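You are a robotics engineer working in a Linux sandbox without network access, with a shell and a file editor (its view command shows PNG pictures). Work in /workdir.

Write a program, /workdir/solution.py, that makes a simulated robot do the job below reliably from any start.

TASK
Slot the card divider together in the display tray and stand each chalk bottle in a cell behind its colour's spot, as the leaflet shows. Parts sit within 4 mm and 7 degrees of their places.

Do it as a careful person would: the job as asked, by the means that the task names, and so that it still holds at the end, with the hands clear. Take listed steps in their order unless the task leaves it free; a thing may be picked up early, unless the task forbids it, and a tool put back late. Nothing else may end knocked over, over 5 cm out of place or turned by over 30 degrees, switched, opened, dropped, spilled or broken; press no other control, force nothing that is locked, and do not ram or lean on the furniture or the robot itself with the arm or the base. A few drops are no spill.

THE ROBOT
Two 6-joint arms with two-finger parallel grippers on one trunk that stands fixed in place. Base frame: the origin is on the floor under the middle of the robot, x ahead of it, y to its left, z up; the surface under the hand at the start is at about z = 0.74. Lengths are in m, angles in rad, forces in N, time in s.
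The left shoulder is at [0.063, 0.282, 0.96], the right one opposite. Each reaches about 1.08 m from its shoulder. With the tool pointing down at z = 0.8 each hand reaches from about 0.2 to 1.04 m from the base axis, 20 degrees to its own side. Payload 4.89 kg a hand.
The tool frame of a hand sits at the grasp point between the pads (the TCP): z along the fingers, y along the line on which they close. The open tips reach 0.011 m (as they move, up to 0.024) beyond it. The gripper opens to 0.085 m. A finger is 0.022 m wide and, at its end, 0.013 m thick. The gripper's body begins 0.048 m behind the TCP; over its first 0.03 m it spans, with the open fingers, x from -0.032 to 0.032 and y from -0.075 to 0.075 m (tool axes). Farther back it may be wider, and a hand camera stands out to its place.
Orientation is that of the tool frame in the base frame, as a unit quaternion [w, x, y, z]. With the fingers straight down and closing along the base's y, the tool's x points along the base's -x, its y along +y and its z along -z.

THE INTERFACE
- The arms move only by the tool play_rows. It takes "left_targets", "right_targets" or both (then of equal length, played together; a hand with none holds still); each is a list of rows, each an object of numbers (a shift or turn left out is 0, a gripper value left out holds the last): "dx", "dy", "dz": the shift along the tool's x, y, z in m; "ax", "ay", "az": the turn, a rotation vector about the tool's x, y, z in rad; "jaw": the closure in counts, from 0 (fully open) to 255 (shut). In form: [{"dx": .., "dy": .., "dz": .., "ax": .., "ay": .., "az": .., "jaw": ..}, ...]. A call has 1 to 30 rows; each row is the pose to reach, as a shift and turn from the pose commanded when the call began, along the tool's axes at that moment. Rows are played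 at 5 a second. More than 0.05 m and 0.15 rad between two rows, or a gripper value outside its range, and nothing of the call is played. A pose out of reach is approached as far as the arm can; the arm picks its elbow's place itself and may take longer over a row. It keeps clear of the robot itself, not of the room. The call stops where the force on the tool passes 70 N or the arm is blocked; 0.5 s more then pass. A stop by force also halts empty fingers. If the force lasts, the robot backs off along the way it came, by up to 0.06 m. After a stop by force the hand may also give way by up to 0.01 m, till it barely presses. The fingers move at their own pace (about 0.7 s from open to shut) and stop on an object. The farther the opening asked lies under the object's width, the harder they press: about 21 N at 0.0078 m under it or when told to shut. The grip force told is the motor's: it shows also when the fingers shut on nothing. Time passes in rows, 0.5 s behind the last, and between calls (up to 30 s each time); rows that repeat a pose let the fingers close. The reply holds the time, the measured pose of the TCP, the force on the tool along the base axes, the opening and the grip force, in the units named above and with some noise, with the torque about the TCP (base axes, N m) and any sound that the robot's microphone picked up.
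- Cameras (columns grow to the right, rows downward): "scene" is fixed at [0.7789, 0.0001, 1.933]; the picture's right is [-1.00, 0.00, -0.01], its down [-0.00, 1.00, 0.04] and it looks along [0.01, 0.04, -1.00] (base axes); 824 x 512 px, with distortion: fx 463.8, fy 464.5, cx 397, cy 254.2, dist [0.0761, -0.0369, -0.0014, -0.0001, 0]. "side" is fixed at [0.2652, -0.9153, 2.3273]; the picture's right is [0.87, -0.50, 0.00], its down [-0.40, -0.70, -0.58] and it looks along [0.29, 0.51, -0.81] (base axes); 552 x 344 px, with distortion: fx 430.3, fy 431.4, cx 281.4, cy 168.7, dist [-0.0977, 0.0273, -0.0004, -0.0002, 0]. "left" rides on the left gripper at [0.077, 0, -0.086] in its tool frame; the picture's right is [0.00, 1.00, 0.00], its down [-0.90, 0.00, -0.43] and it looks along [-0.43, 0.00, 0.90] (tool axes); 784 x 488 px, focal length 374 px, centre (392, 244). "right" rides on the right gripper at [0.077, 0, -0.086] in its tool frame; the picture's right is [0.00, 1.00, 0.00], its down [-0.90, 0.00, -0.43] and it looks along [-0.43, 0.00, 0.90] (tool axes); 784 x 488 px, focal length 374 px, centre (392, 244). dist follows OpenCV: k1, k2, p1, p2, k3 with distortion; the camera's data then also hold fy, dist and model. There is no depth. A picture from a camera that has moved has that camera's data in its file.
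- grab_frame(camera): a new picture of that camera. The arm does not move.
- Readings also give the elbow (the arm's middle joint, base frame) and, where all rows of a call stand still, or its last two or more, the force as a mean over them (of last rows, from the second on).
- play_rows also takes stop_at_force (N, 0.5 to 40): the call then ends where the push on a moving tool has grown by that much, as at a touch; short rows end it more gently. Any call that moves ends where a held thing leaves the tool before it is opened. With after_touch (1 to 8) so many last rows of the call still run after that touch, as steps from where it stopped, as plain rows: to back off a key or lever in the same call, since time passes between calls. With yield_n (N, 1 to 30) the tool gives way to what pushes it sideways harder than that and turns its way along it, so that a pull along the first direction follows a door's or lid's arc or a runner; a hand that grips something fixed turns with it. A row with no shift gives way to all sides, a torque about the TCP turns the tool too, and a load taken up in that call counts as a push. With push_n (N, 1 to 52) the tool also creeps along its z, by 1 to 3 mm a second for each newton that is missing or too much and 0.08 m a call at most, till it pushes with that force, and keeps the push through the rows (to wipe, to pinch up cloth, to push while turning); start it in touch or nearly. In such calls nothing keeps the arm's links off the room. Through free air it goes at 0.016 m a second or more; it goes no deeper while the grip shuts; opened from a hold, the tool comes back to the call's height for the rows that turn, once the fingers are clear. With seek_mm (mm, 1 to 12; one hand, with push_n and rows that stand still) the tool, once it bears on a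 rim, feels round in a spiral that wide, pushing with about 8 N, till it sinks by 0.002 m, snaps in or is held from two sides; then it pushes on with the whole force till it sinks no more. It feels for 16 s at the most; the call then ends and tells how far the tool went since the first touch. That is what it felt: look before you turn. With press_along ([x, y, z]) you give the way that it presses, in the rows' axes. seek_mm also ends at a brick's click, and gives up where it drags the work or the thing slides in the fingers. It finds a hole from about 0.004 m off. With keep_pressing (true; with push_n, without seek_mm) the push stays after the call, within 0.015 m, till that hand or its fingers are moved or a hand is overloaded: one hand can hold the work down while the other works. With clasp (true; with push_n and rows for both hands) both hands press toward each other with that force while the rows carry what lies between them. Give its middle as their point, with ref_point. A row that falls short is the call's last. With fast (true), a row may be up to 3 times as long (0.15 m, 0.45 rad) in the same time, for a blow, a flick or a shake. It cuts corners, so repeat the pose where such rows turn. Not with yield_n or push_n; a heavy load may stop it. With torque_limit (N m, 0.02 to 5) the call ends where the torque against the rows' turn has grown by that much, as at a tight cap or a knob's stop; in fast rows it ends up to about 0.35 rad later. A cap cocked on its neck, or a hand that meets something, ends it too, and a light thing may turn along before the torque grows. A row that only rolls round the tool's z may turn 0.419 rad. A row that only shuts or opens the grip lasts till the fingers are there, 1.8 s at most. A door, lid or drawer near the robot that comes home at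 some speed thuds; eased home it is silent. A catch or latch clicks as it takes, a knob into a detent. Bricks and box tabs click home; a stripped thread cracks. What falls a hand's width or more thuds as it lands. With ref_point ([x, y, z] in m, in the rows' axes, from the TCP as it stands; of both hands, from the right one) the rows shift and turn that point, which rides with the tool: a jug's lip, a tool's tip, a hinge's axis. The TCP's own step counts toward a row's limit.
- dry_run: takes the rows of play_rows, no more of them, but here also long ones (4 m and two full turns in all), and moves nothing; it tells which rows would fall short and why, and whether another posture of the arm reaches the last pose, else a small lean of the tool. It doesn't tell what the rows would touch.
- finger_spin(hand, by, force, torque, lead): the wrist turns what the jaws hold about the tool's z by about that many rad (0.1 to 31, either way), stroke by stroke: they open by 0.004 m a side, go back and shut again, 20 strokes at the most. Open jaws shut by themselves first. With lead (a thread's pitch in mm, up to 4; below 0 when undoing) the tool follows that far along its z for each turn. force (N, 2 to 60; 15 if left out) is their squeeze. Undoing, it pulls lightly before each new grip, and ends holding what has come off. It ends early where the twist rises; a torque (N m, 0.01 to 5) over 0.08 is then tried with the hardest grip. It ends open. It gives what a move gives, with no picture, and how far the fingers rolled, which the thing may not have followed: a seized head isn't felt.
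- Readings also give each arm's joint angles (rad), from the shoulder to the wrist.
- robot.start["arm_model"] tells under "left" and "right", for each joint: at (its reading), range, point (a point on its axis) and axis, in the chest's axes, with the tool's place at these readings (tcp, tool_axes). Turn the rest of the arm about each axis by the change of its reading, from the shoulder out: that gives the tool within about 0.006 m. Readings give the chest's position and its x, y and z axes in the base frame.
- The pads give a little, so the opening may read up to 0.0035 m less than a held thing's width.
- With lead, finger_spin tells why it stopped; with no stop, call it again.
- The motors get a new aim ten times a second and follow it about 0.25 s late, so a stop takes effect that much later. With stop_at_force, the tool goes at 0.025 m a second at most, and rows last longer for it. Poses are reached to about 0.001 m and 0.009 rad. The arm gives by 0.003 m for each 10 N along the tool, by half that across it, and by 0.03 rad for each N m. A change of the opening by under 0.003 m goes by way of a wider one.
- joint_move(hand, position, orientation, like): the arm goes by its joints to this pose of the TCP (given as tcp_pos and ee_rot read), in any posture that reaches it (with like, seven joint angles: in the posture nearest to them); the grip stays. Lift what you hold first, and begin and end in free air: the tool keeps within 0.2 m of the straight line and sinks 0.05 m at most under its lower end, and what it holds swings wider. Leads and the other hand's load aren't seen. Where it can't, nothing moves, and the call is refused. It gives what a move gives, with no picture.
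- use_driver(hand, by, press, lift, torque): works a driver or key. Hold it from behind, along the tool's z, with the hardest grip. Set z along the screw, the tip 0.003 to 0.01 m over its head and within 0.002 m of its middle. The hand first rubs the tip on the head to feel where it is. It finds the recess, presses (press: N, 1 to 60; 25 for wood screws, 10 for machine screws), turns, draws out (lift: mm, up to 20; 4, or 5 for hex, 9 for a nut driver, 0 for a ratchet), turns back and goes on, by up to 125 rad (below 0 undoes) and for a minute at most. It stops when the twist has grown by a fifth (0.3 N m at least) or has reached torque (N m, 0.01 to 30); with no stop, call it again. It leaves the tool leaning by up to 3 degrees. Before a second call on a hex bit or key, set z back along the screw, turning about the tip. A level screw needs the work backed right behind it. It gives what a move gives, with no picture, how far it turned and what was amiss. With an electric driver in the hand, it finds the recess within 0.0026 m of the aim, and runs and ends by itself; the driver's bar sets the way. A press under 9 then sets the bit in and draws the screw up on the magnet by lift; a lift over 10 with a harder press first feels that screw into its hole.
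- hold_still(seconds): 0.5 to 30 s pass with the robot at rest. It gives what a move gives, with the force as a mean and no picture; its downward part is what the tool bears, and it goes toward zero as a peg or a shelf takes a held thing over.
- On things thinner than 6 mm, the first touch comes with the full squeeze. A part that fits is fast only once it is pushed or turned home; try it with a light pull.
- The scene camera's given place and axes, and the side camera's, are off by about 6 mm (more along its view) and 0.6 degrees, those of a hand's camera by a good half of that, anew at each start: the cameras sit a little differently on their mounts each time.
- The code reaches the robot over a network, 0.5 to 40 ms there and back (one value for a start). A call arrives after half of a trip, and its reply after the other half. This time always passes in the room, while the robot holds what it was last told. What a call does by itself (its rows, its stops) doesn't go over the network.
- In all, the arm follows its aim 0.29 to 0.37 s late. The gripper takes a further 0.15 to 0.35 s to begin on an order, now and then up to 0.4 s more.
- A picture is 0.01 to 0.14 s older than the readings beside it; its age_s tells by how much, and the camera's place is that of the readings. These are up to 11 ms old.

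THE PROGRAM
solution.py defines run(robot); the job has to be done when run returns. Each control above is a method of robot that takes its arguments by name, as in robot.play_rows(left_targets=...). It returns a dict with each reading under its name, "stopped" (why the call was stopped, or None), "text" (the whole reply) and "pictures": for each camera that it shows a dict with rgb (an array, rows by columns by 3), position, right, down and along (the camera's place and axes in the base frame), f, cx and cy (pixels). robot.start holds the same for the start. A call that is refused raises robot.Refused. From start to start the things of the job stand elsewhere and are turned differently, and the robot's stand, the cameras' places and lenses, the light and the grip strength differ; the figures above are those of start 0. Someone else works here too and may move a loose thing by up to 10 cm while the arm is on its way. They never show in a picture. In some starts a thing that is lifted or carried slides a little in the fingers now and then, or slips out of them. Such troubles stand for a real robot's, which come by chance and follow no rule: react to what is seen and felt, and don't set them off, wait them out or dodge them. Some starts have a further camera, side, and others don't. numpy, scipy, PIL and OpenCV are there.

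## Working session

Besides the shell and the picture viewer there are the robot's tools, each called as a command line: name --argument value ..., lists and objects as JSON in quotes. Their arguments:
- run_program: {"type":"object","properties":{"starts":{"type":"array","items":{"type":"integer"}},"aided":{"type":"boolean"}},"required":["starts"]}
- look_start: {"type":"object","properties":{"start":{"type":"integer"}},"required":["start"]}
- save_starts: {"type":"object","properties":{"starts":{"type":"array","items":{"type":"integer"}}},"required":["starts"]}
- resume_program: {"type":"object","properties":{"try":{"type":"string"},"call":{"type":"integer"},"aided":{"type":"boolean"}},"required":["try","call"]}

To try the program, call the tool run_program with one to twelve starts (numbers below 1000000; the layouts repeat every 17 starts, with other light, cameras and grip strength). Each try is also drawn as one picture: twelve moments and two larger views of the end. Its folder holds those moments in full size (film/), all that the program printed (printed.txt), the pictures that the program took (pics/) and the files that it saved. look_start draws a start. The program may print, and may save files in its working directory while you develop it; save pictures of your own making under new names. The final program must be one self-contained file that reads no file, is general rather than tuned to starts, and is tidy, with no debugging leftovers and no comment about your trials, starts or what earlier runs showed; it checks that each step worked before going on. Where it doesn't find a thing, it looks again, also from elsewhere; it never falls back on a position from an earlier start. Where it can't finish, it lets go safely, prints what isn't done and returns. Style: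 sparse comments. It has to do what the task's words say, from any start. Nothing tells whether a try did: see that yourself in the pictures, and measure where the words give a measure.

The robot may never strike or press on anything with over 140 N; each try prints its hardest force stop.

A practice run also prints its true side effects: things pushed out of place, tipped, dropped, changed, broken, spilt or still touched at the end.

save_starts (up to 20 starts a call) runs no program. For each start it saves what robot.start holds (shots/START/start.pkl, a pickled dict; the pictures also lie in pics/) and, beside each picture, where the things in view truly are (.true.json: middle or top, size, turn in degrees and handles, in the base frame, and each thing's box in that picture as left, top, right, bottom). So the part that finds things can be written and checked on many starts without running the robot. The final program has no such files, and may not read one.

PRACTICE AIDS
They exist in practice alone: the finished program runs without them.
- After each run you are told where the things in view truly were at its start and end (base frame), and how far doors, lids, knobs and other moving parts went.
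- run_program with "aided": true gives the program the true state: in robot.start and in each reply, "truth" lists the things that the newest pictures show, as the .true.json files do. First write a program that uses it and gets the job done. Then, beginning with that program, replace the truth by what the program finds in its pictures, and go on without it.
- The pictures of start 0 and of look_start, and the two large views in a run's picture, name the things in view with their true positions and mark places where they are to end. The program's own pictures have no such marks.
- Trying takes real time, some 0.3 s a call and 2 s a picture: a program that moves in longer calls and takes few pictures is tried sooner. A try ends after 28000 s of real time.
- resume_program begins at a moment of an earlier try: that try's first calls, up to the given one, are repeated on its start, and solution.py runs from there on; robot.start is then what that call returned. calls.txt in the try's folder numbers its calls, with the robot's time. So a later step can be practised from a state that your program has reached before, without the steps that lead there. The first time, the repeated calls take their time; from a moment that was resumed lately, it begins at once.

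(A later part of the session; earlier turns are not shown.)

View /workdir/v/m0.png

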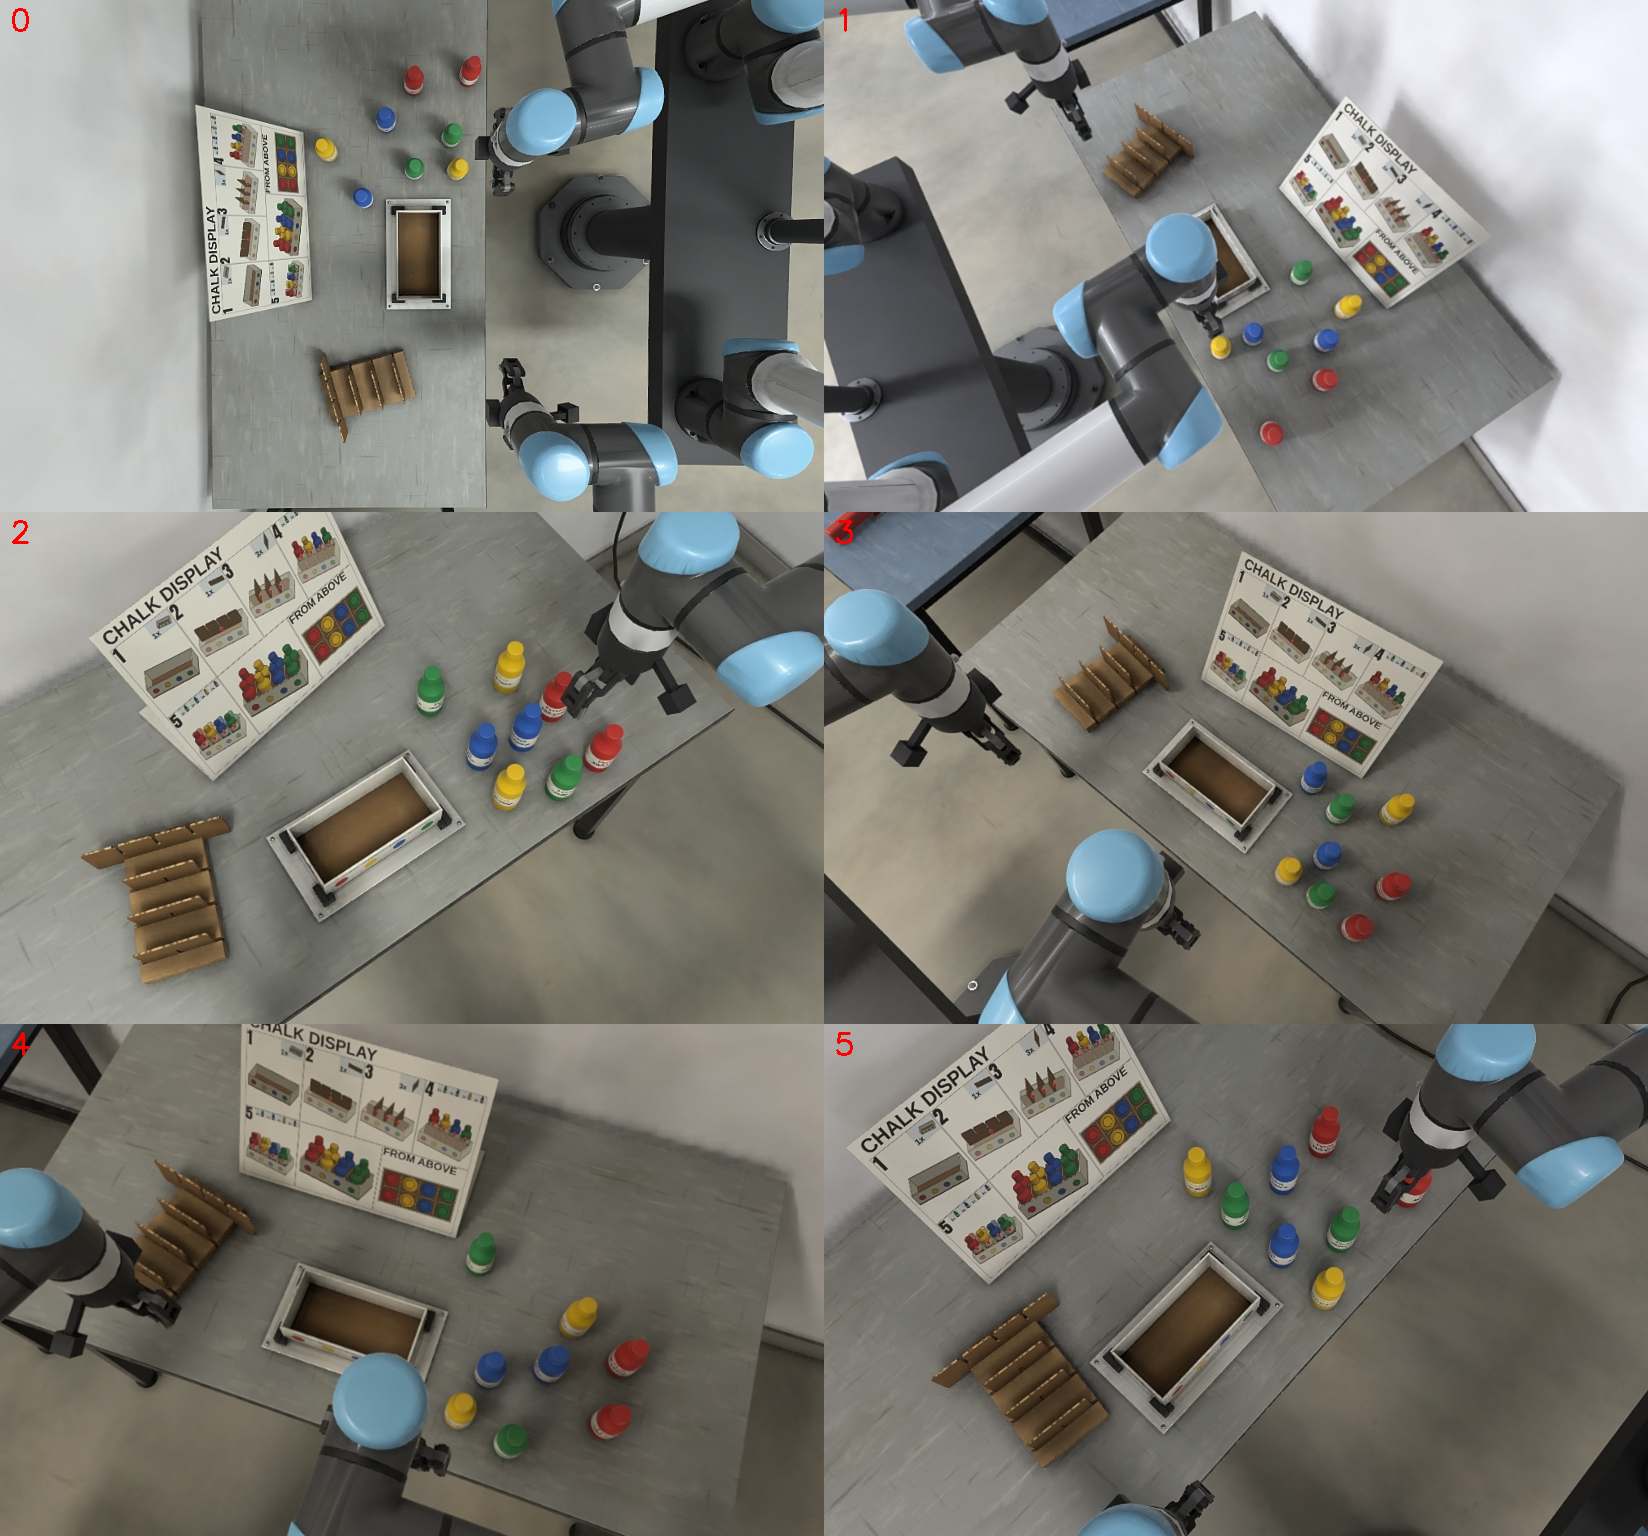

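View /workdir/v/m6.png

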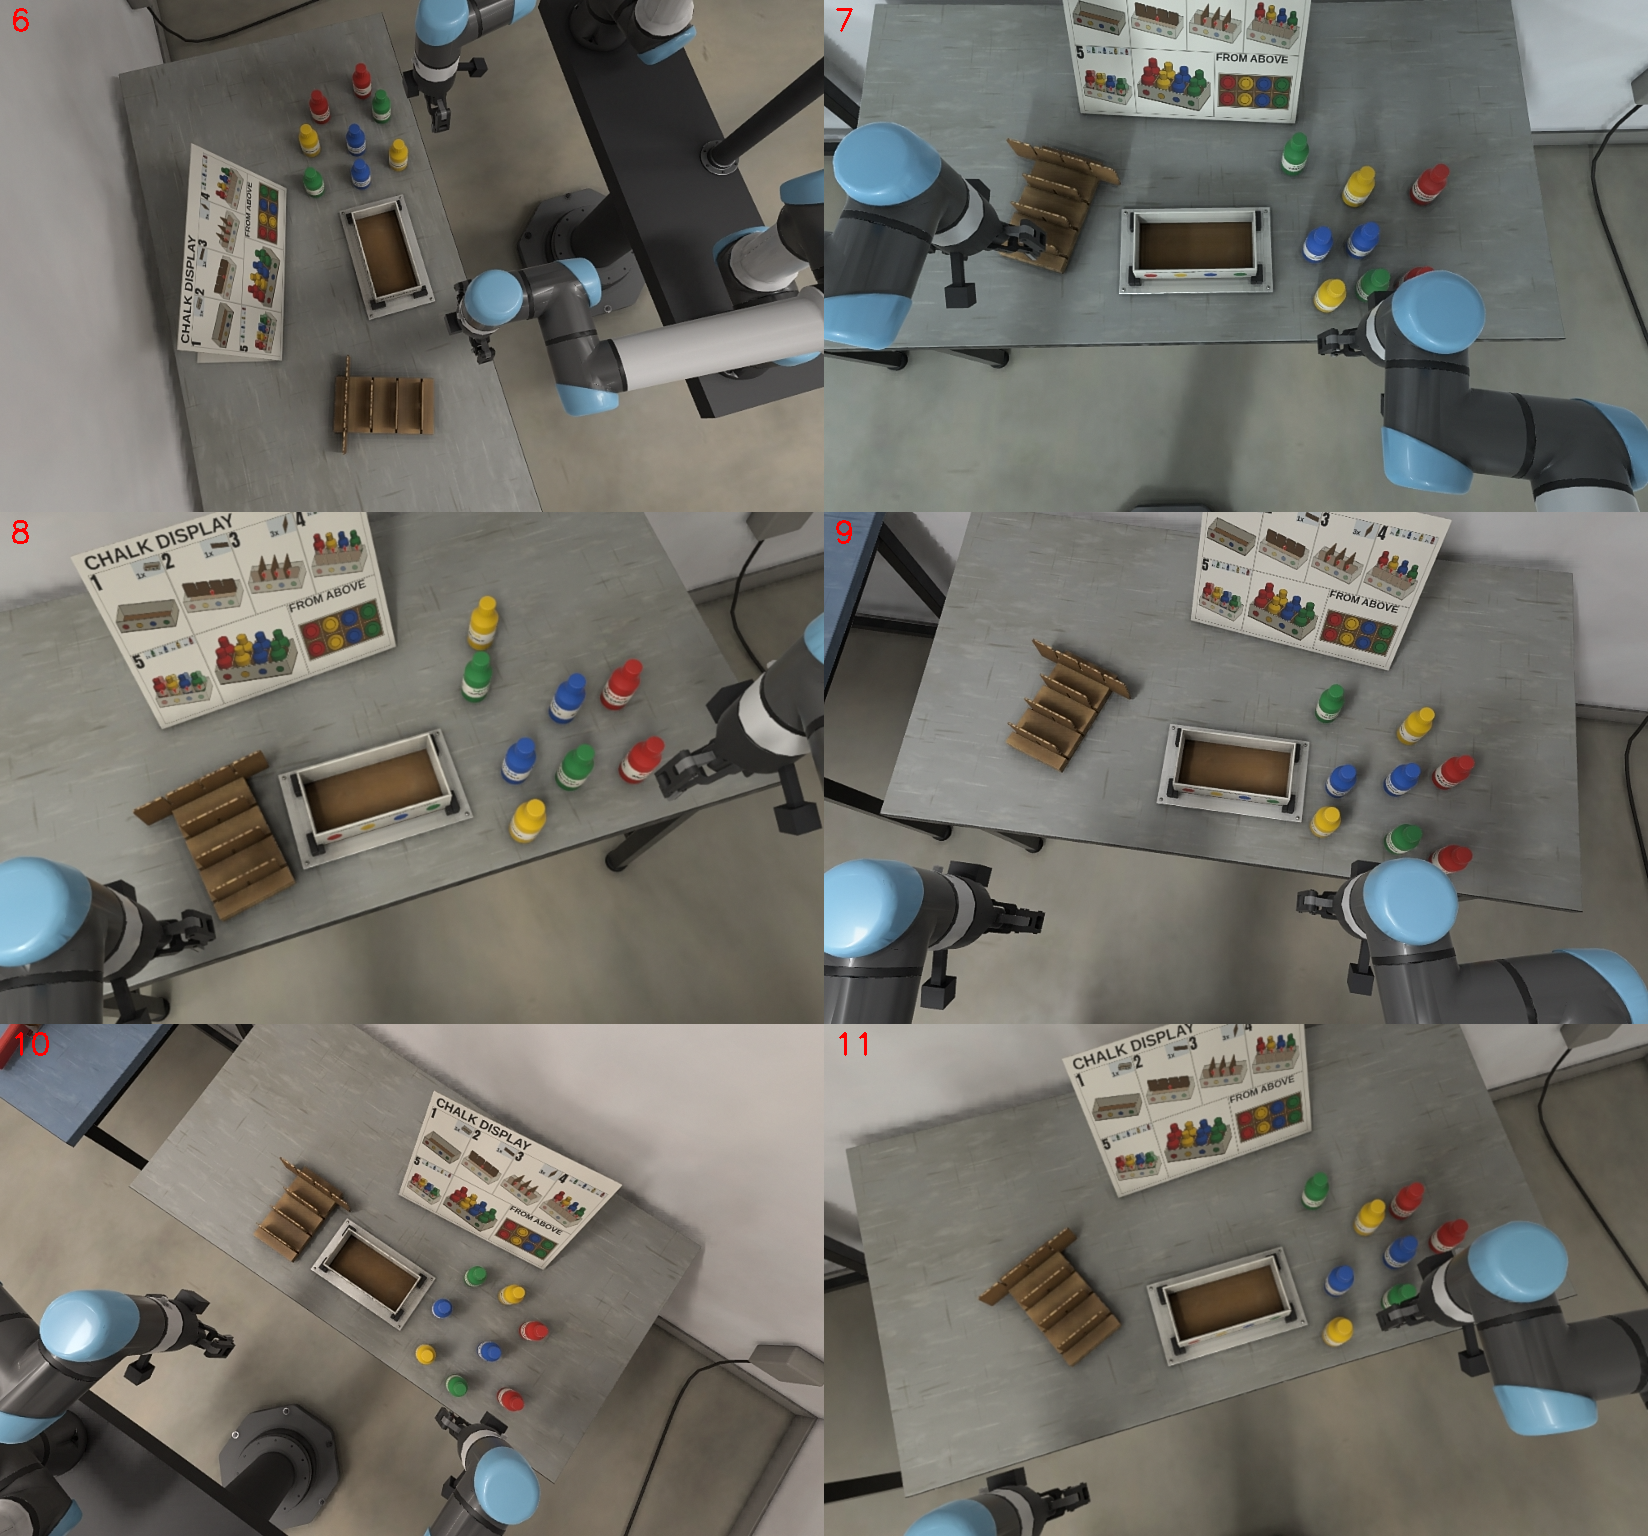

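View /workdir/v/m12.png

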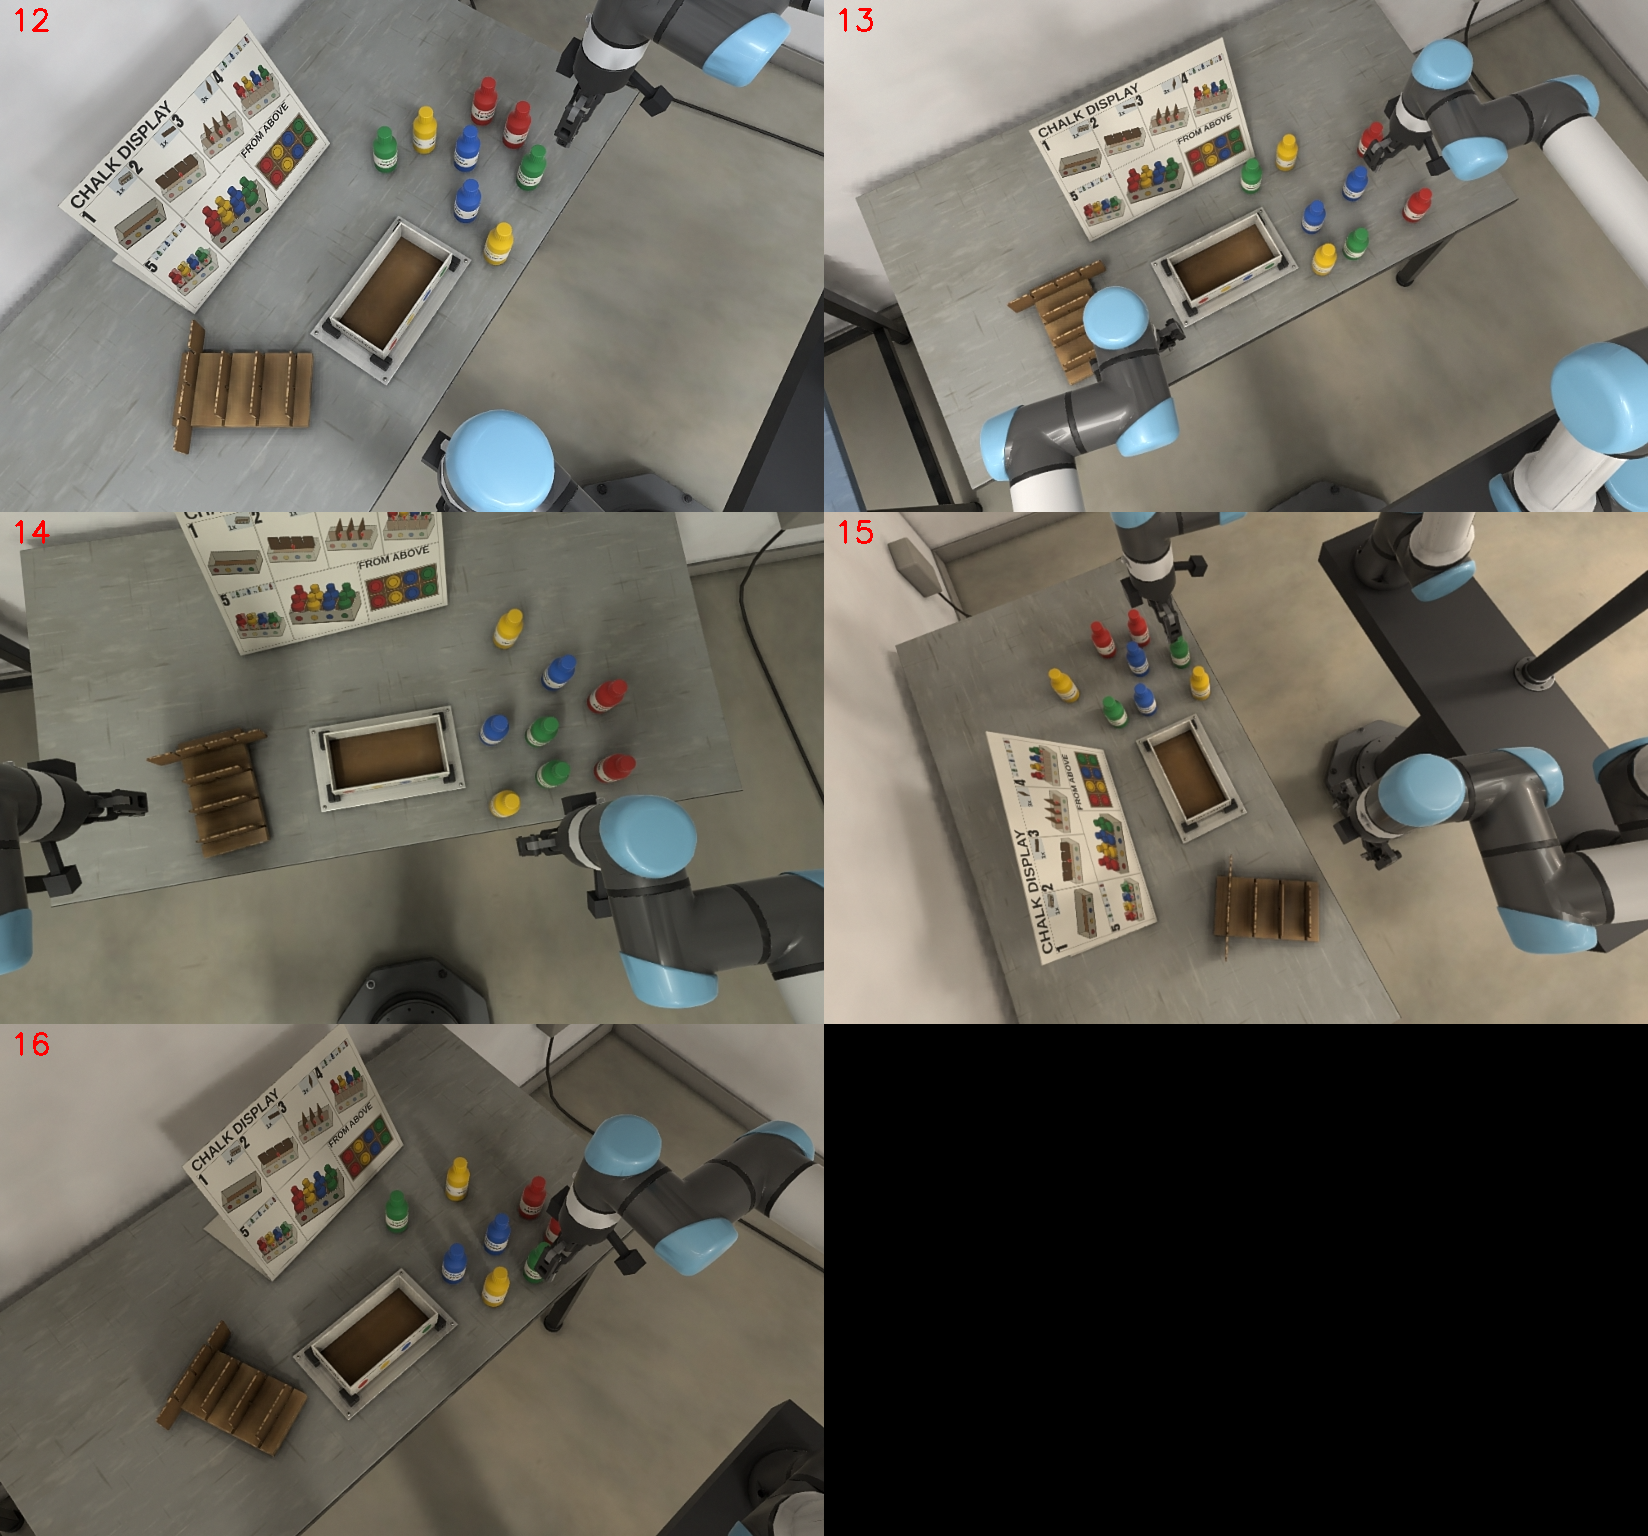

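```bash
cd /workdir; mkdir -p dev; cat > dev/base0.py <<'E'
import numpy as np, cv2, pickle
from scipy.spatial.transform import Rotation as Rot
DOWN = np.diag([-1.0, 1.0, -1.0])
def down(yaw=0.0, pitch=0.0, roll=0.0):
    return Rot.from_euler('z', yaw, degrees=True).as_matrix() @ DOWN @ Rot.from_euler('yx', [pitch, roll], degrees=True).as_matrix()
class Arm:
    def __init__(s, robot, side, st):
        s.robot, s.side, s.st = robot, side, st
    @property
    def p(s): return np.array(s.st['r'][s.side+'_tcp_pos'])
    @property
    def R(s):
        w,x,y,z = s.st['r'][s.side+'_ee_rot']; return Rot.from_quat([x,y,z,w]).as_matrix()
    def go(s, p, R=None, jaw=None, step=0.04, hold=0, **kw):
        p=np.array(p,float); R = s.R if R is None else R
        while True:
            d = s.R.T@(p-s.p); a = Rot.from_matrix(s.R.T@R).as_rotvec()
            n = int(max(1, np.ceil(np.linalg.norm(d)/step), np.ceil(np.linalg.norm(a)/0.13)))
            m=min(n,30-hold)
            rows=[dict(zip(['dx','dy','dz','ax','ay','az'], map(float,np.r_[d,a]*k/n))) for k in range(1,m+1)]
            if m==n: rows+= [dict(rows[-1]) for _ in range(hold)]
            if jaw is not None:
                for r in rows: r['jaw']=jaw
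            r = s.robot.play_rows(**{s.side+'_targets':rows}, **kw); s.st['r']=r
            if m==n or r['stopped']: return r
    def look(s, name=None):
        r=s.robot.grab_frame(camera=s.side)
        if name: pickle.dump(r, open(name+'.pkl','wb'))
        return r
E
cat dev/base0.py > solution.py; cat >> solution.py <<'E'
def run(robot):
    st={'r':robot.start}
    L,Rr=Arm(robot,'left',st),Arm(robot,'right',st)
    r=Rr.go([0.80,-0.10,1.08], down(0,-20)); print(r['text'], list(r['pictures']), [k for k in r])
    r=Rr.look(); print(r['text'], list(r))
    Rr.go([0.95,-0.10,1.02], down(0,-25)); Rr.look()
    Rr.go([0.95,0.08,1.02], down(0,-25)); Rr.look()
    Rr.go([0.80,0.05,0.92], down(0,0)); Rr.look()
    Rr.go([0.72,0.05,0.90], down(0,0)); Rr.look()
    Rr.go([0.70,-0.30,1.02], down(0,0)); Rr.look()
    L.go([0.85,0.37,0.95], down(16,0)); L.look()
    L.go([0.78,0.35,0.87], down(16,0)); L.look()
    L.go([0.93,0.395,0.87], down(16,0)); L.look()
    L.go([0.87,0.38,0.90], down(106,0)); L.look()
    print(L.st['r']['text'])
E
```

```text
(no output)
```

run_program --starts '[0]' --aided true

```text
start 0: the program ran to its end; ended at 19 s after 20 calls; force stops 0; side effects: none; picture: runs/002_start0/film.png
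truly, at the start (base frame, m): long divider strip middle [0.95, 0.401, 0.783], turned -74.0 degrees; short divider strip middle [0.791, 0.357, 0.783], turned -74.0 degrees; short divider strip middle [0.844, 0.372, 0.783], turned -74.0 degrees; short divider strip middle [0.897, 0.387, 0.783], turned -74.0 degrees; red chalk bottle middle [0.751, -0.365, 0.795], turned 135.0 degrees; red chalk bottle middle [0.617, -0.384, 0.795], turned -5.0 degrees; yellow chalk bottle middle [0.646, -0.158, 0.795], turned -86.0 degrees; yellow chalk bottle middle [0.963, -0.206, 0.795], turned -125.0 degrees; blue chalk bottle middle [0.875, -0.09, 0.795], turned 41.0 degrees; blue chalk bottle middle [0.819, -0.276, 0.795], turned 127.0 degrees; green chalk bottle middle [0.751, -0.159, 0.795], turned -50.0 degrees; green chalk bottle middle [0.66, -0.237, 0.795], turned -16.0 degrees; display tray middle [0.74, 0.05, 0.775], turned -90.0 degrees; grooved block middle [0.871, 0.379, 0.752], turned -74.0 degrees
truly, at the end (base frame, m): long divider strip middle [0.95, 0.401, 0.783], turned -74.0 degrees; short divider strip middle [0.791, 0.357, 0.783], turned -74.0 degrees; short divider strip middle [0.844, 0.372, 0.783], turned -74.0 degrees; short divider strip middle [0.897, 0.387, 0.783], turned -74.0 degrees; red chalk bottle middle [0.751, -0.365, 0.795], turned 135.0 degrees; red chalk bottle middle [0.617, -0.384, 0.795], turned -5.0 degrees; yellow chalk bottle middle [0.646, -0.158, 0.795], turned -86.0 degrees; yellow chalk bottle middle [0.963, -0.206, 0.795], turned -125.0 degrees; blue chalk bottle middle [0.875, -0.09, 0.795], turned 41.0 degrees; blue chalk bottle middle [0.819, -0.276, 0.795], turned 127.0 degrees; green chalk bottle middle [0.751,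 -0.159, 0.795], turned -50.0 degrees; green chalk bottle middle [0.66, -0.237, 0.795], turned -16.0 degrees; grooved block middle [0.871, 0.379, 0.752], turned -74.0 degrees; display tray middle [0.74, 0.05, 0.775], turned -90.0 degrees
clock: 1.9
left_tcp_pos: [0.5885, 0.2965, 1.0495]
left_ee_rot: [0.0, 0.0, 1.0, 0.0]
left_force: [0.5, -0.1, -0.6]
left_moment: [-0.01, -0.03, 0.01]
left_grip_width: 0.0854
left_gripper_force: 0.0
left_joint angles: [-0.019, 0.105, 0.0, 1.7, 1.805, 1.571, -0.021]
left_elbow: [0.107, 0.4169, 1.3843]
right_tcp_pos: [0.7983, -0.0996, 1.0811]
right_ee_rot: [0.171, 0.001, 0.985, -0.001]
right_force: [-0.2, 0.1, -0.3]
right_moment: [-0.02, 0.06, 0.01]
right_grip_width: 0.0856
right_gripper_force: 0.1
right_joint angles: [0.271, 0.583, 0.0, 1.086, 2.0, 1.663, 0.257]
right_elbow: [0.2857, -0.3498, 1.3136]
right joints allow a turn about the tool's z of: [2.793, -3.316]
chest position: [-0.0001, -0.0001, 0.9599]
chest axes: [[1.0, 0.0001, 0.0001], [-0.0001, 1.0, 0.0], [-0.0001, 0.0, 1.0]] [] ['stopped', 'text', 'clock', 'left_tcp_pos', 'left_ee_rot', 'left_force', 'left_moment', 'left_grip_width', 'left_gripper_force', 'left_joint angles', 'left_elbow', 'right_tcp_pos', 'right_ee_rot', 'right_force', 'right_moment', 'right_grip_width', 'right_gripper_force', 'right_joint angles', 'right_elbow', "right joints allow a turn about the tool's z of", 'chest position', 'chest axes', 'truth', 'pictures']
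taken ['stopped', 'text', 'taken', 'truth', 'pictures']
clock: 18.6
left_tcp_pos: [0.872, 0.3797, 0.8974]
left_ee_rot: [-0.003, 0.799, -0.601, 0.001]
left_force: [0.6, 0.2, 0.0]
left_moment: [0.03, 0.03, 0.0]
left_grip_width: 0.0854
left_gripper_force: 0.1
left_joint angles: [-0.115, 0.859, 0.0, 0.967, 1.829, 1.573, 1.737]
left_elbow: [0.381, 0.4488, 1.2404]
right_tcp_pos: [0.7016, -0.3006, 1.0192]
right_ee_rot: [-0.003, 0.002, 1.0, 0.0]
right_force: [-0.3, 0.7, -0.2]
right_moment: [0.01, 0.0, 0.02]
right_grip_width: 0.0856
right_gripper_force: 0.0
right_joint angles: [-0.023, 0.384, 0.0, 1.426, 1.805, 1.571, -0.019]
right_elbow: [0.2201, -0.4157, 1.357]
left joints allow a turn about the tool's z of: [4.712, -1.222]
chest position: [0.0, -0.0001, 0.9599]
chest axes: [[1.0, 0.0, 0.0], [0.0, 1.0, 0.0], [0.0, 0.0, 1.0]]
```

```bash
cd /workdir; ls runs/ runs/002_start0 runs/002_start0/*/; cat runs/002_start0/calls.txt | cut -c1-200
```

```text
runs/:
002_start0

runs/002_start0:
calls.txt
film
film.png
pics
printed.txt
solution.py

runs/002_start0/film/:
00_0s.png
01_0s.png
02_7s.png
03_7s.png
04_7s.png
05_13s.png
06_13s.png
07_19s.png
08_19s.png
09_19s.png
10_19s.png
11_19s.png

runs/002_start0/pics/:
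000_left.json
000_left.png
000_right.json
000_right.png
000_scene.json
000_scene.png
000_side.json
000_side.png
002_right.json
002_right.png
004_right.json
004_right.png
006_right.json
006_right.png
009_right.json
009_right.png
011_right.json
011_right.png
013_right.json
013_right.png
016_left.json
016_left.png
018_left.json
018_left.png
020_left.json
020_left.png
023_left.json
023_left.png
1 1.9 s play_rows
2 1.9 s grab_frame
3 3.5 s play_rows
4 3.5 s grab_frame
5 4.9 s play_rows
6 5.0 s grab_frame
7 6.6 s play_rows
8 6.6 s grab_frame
9 7.8 s play_rows
10 7.8 s grab_frame
11 10.5 s play_rows
12 10.5 s grab_frame
13 12.7 s play_rows
14 12.7 s grab_frame
15 14.0 s play_rows
16 14.0 s grab_frame
17 15.4 s play_rows
18 15.4 s grab_frame
19 18.6 s play_rows
20 18.6 s grab_frame
```

View /workdir/runs/002_start0/pics/004_right.png

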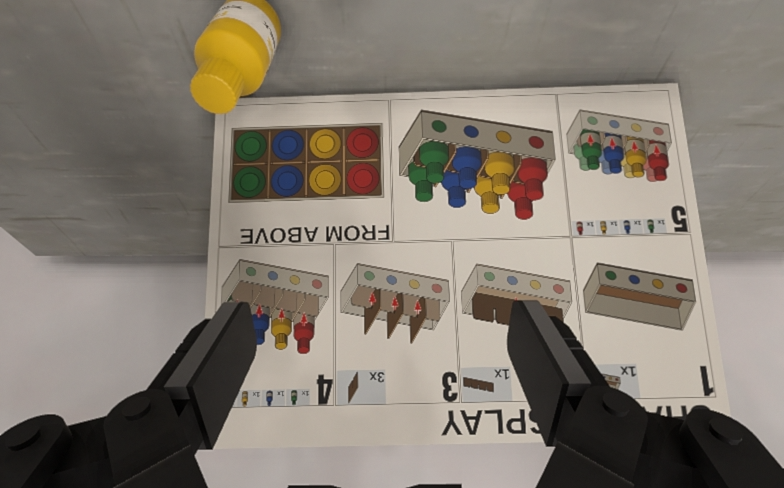

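View /workdir/runs/002_start0/pics/006_right.png

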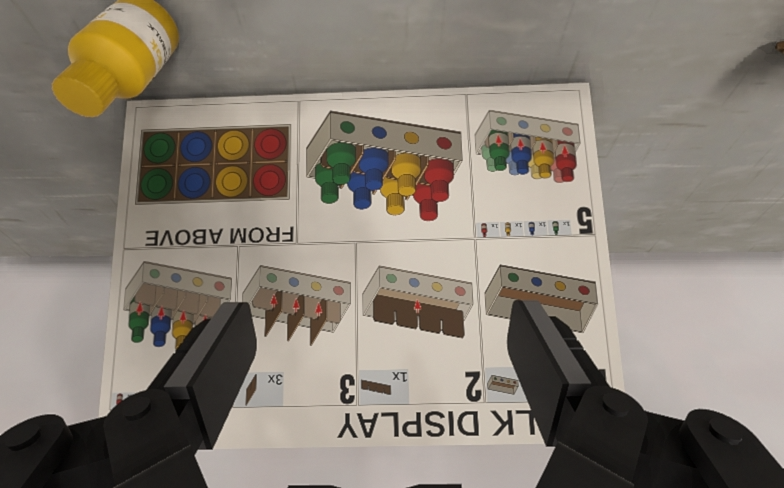

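View /workdir/runs/002_start0/pics/011_right.png

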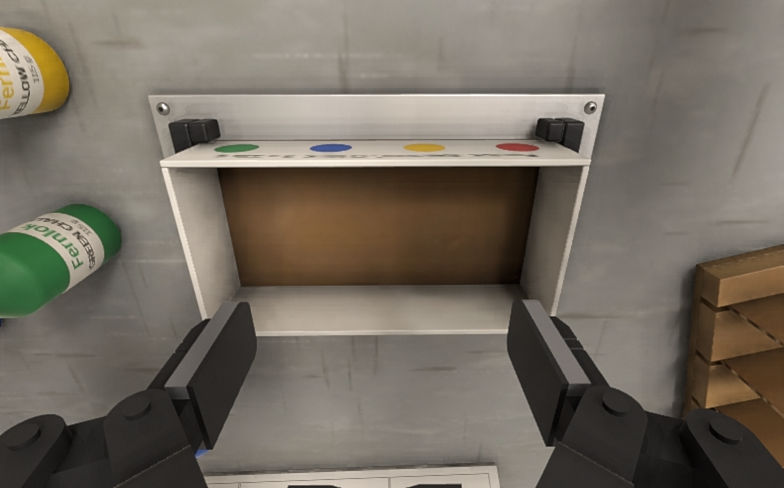

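View /workdir/runs/002_start0/pics/018_left.png

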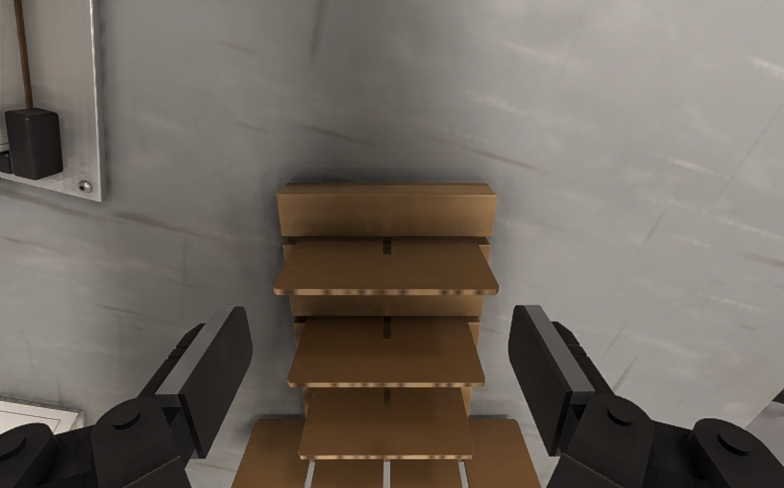

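```bash
cd /workdir; python3 -c "
import cv2, numpy as np
a=cv2.imread('runs/002_start0/pics/006_right.png')[80:450,90:630][::-1,::-1]
cv2.imwrite('v/leaf.png',cv2.resize(a,None,fx=2.8,fy=2.8,interpolation=cv2.INTER_CUBIC))
ims=[cv2.imread(f'runs/002_start0/pics/{n}.png') for n in ['016_left','020_left','023_left','013_right']]
cv2.imwrite('v/a.png',np.vstack([np.hstack(ims[:2]),np.hstack(ims[2:])]))
"
```

```text
(no output)
```

View /workdir/v/leaf.png

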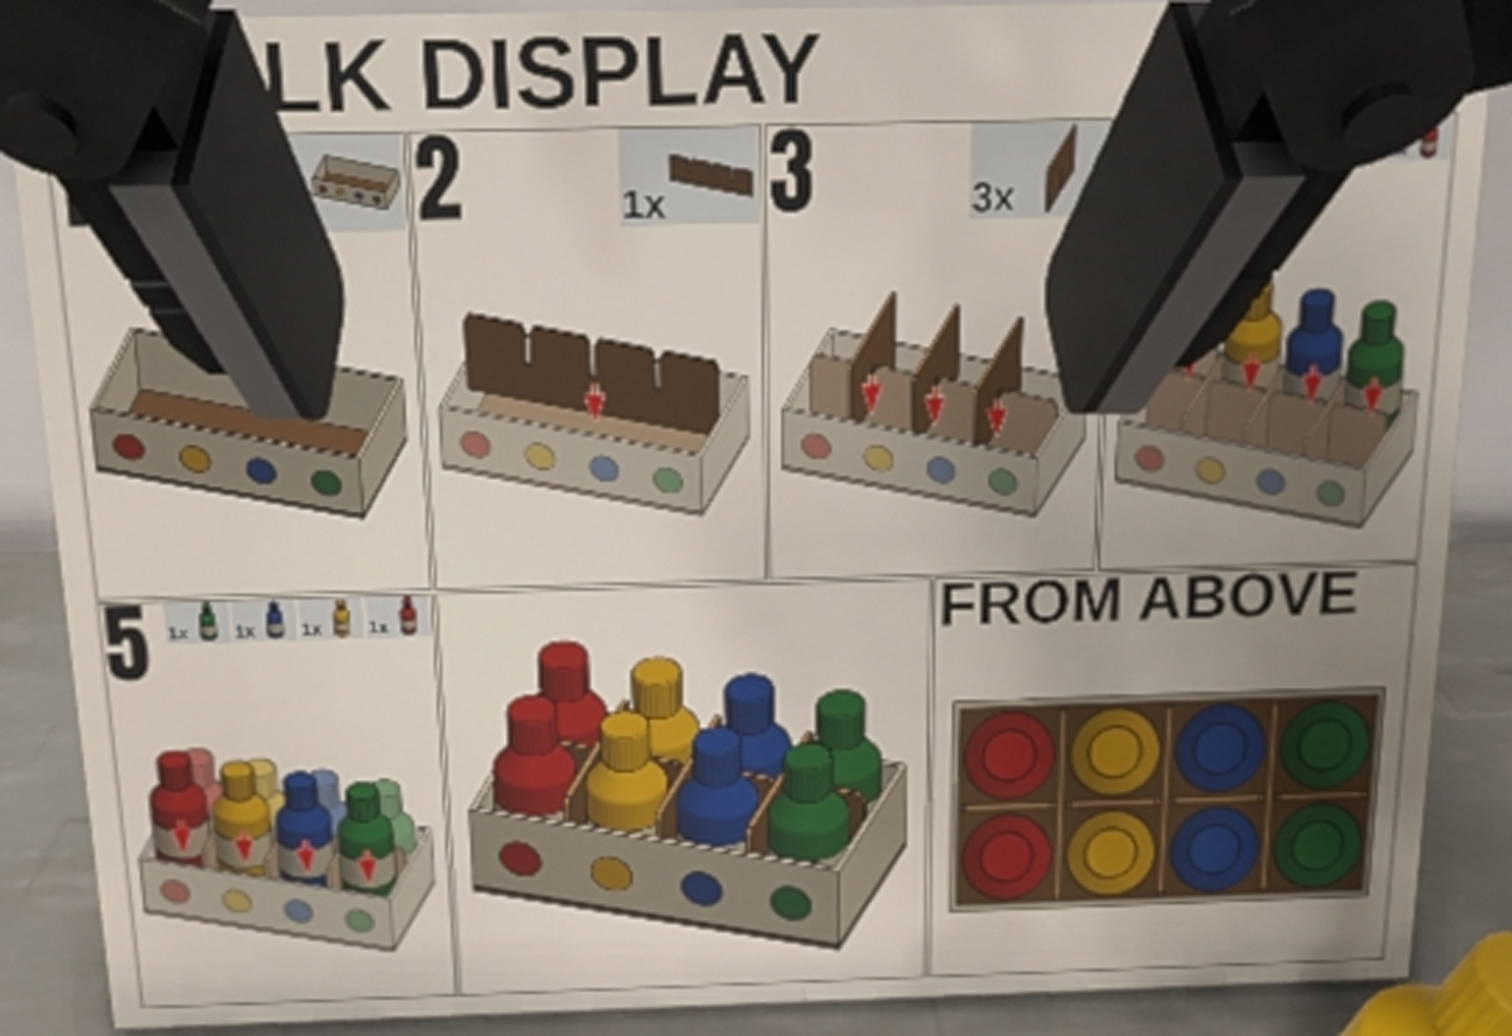

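View /workdir/v/a.png

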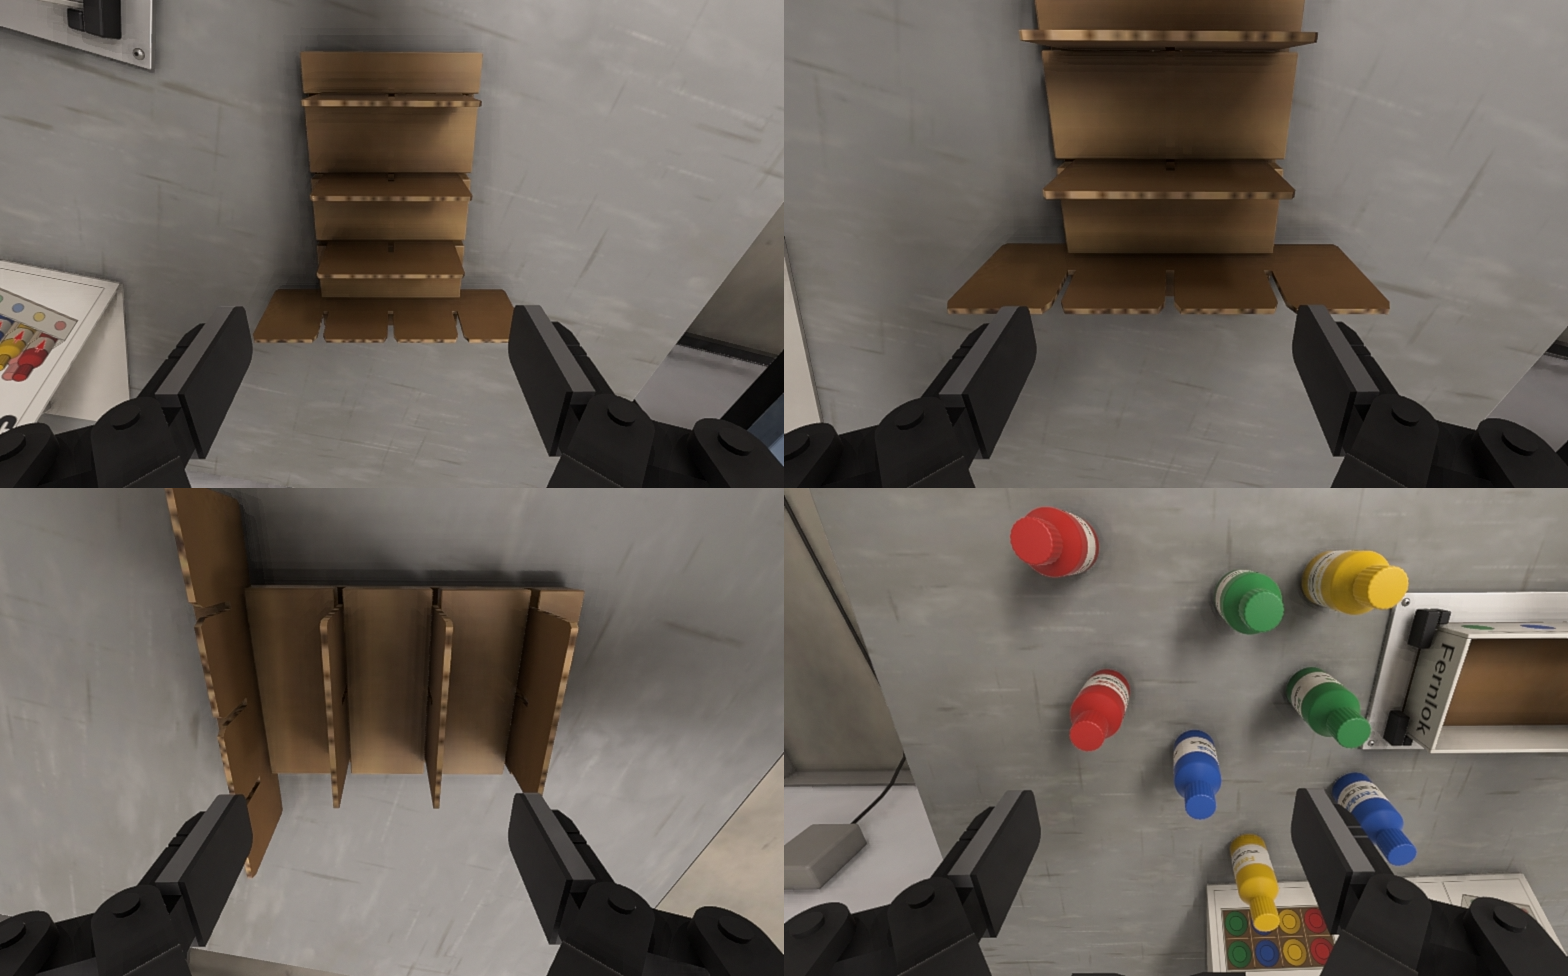

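```bash
cd /workdir; cat >> dev/base0.py <<'E'
    def settle(s, p, R, n=3, tol=0.0003):
        for i in range(n):
            e=np.array(p)-s.p; a=Rot.from_matrix(R@s.R.T).as_rotvec()
            print('   settle',i,np.round(e*1000,2),np.round(a,4))
            if np.abs(e).max()<tol and np.abs(a).max()<0.003: break
            s.go(p,R,hold=2)
    def jaw(s, j):
        r=s.robot.play_rows(**{s.side+'_targets':[{'jaw':j}]*3}); s.st['r']=r
        print('  jaw',j,r[s.side+'_grip_width'],r[s.side+'_gripper_force'], r[s.side+'_force'], r['stopped']); return r
    def rep(s,tag=''):
        r=s.st['r']; print(tag, r['clock'], s.p, r[s.side+'_force'], r[s.side+'_moment'], r[s.side+'_grip_width'], r['stopped'], [ (k,v) for k,v in r.items() if 'sound' in k or 'heard' in k])
def tr(r,name):
    return [t for t in r['truth'] if name in t['name']]
def show(r,name):
    for t in tr(r,name): print('   T',t['name'],t['centre'],t['yaw'],t['tilt'],t['foot_top_z'])
E
cat dev/base0.py > solution.py; cat >> solution.py <<'E'
def run(robot):
    st={'r':robot.start}
    L,Rr=Arm(robot,'left',st),Arm(robot,'right',st)
    T=robot.start
    tray=np.array(tr(T,'tray')[0]['centre'])
    Rr.go([tray[0]-0.10,tray[1]-0.25,1.0], down(45,0))
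    for j in [40,80,120,160,200,220,240,255,160]: L.jaw(j)
    lg=tr(T,'long')[0]; c=np.array(lg['centre']); R=down(lg['yaw']+180)
    L.go([c[0],c[1],0.90],R,hold=2); L.go([c[0],c[1],0.86],R,hold=2); L.settle([c[0],c[1],0.86],R)
    L.go([c[0],c[1],0.820],R,step=0.01,hold=2); L.rep('at strip'); L.jaw(255); L.look()
    L.go([c[0],c[1],0.92],R,step=0.015,hold=1); L.rep('lifted'); show(L.look(),'long')
    R=down(90)
    L.go([tray[0],tray[1],0.92],R,step=0.025,hold=2); L.go([tray[0],tray[1],0.885],R,hold=2); L.settle([tray[0],tray[1],0.885],R)
    show(L.look(),'long'); Rr.look()
    L.go([tray[0],tray[1],0.830],R,step=0.005,hold=2,stop_at_force=4); L.rep('in'); L.settle([tray[0],tray[1],0.830],R)
    r=L.go([tray[0],tray[1],0.815],R,step=0.001,stop_at_force=2.5); L.rep('floor'); print(r['text'])
    show(L.look(),'long')
    L.jaw(225); show(L.look(),'long'); L.jaw(180)
    L.go(L.p+[0,0,0.08],step=0.01); show(L.look(),'long')
    shorts=sorted(tr(T,'short'),key=lambda t:t['centre'][0])
    for t,k in zip(shorts,[0,-1,1]):
        c=np.array(t['centre']); R=down(t['yaw']+180); c=c+R[:,0]*(0.026)
        L.go([c[0],c[1],0.92],R,hold=2,jaw=160); L.go([c[0],c[1],0.86],R,hold=2); L.settle([c[0],c[1],0.86],R)
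        L.go([c[0],c[1],0.820],R,step=0.01,hold=2); L.rep('at strip'); L.jaw(255)
        L.go([c[0],c[1],0.92],R,step=0.015,hold=1); L.rep('lifted')
        R=down(0); g=tray+[0,k*0.053,0]+R[:,0]*0.026
        L.go([g[0],g[1],0.92],R,step=0.025,hold=2); L.go([g[0],g[1],0.897],R,hold=2); L.settle([g[0],g[1],0.897],R)
        show(L.look(),'strip'); Rr.look()
        for z in (0.87,0.85,0.835,0.815):
            r=L.go([g[0],g[1],z],R,step=0.003,stop_at_force=5); L.rep('down')
            if r['stopped']: print(r['text']); break
        L.jaw(200); L.go(L.p+[0,0,0.09],step=0.015); show(L.look(),'strip')
    Rr.look()
E
```

```text
(no output)
```

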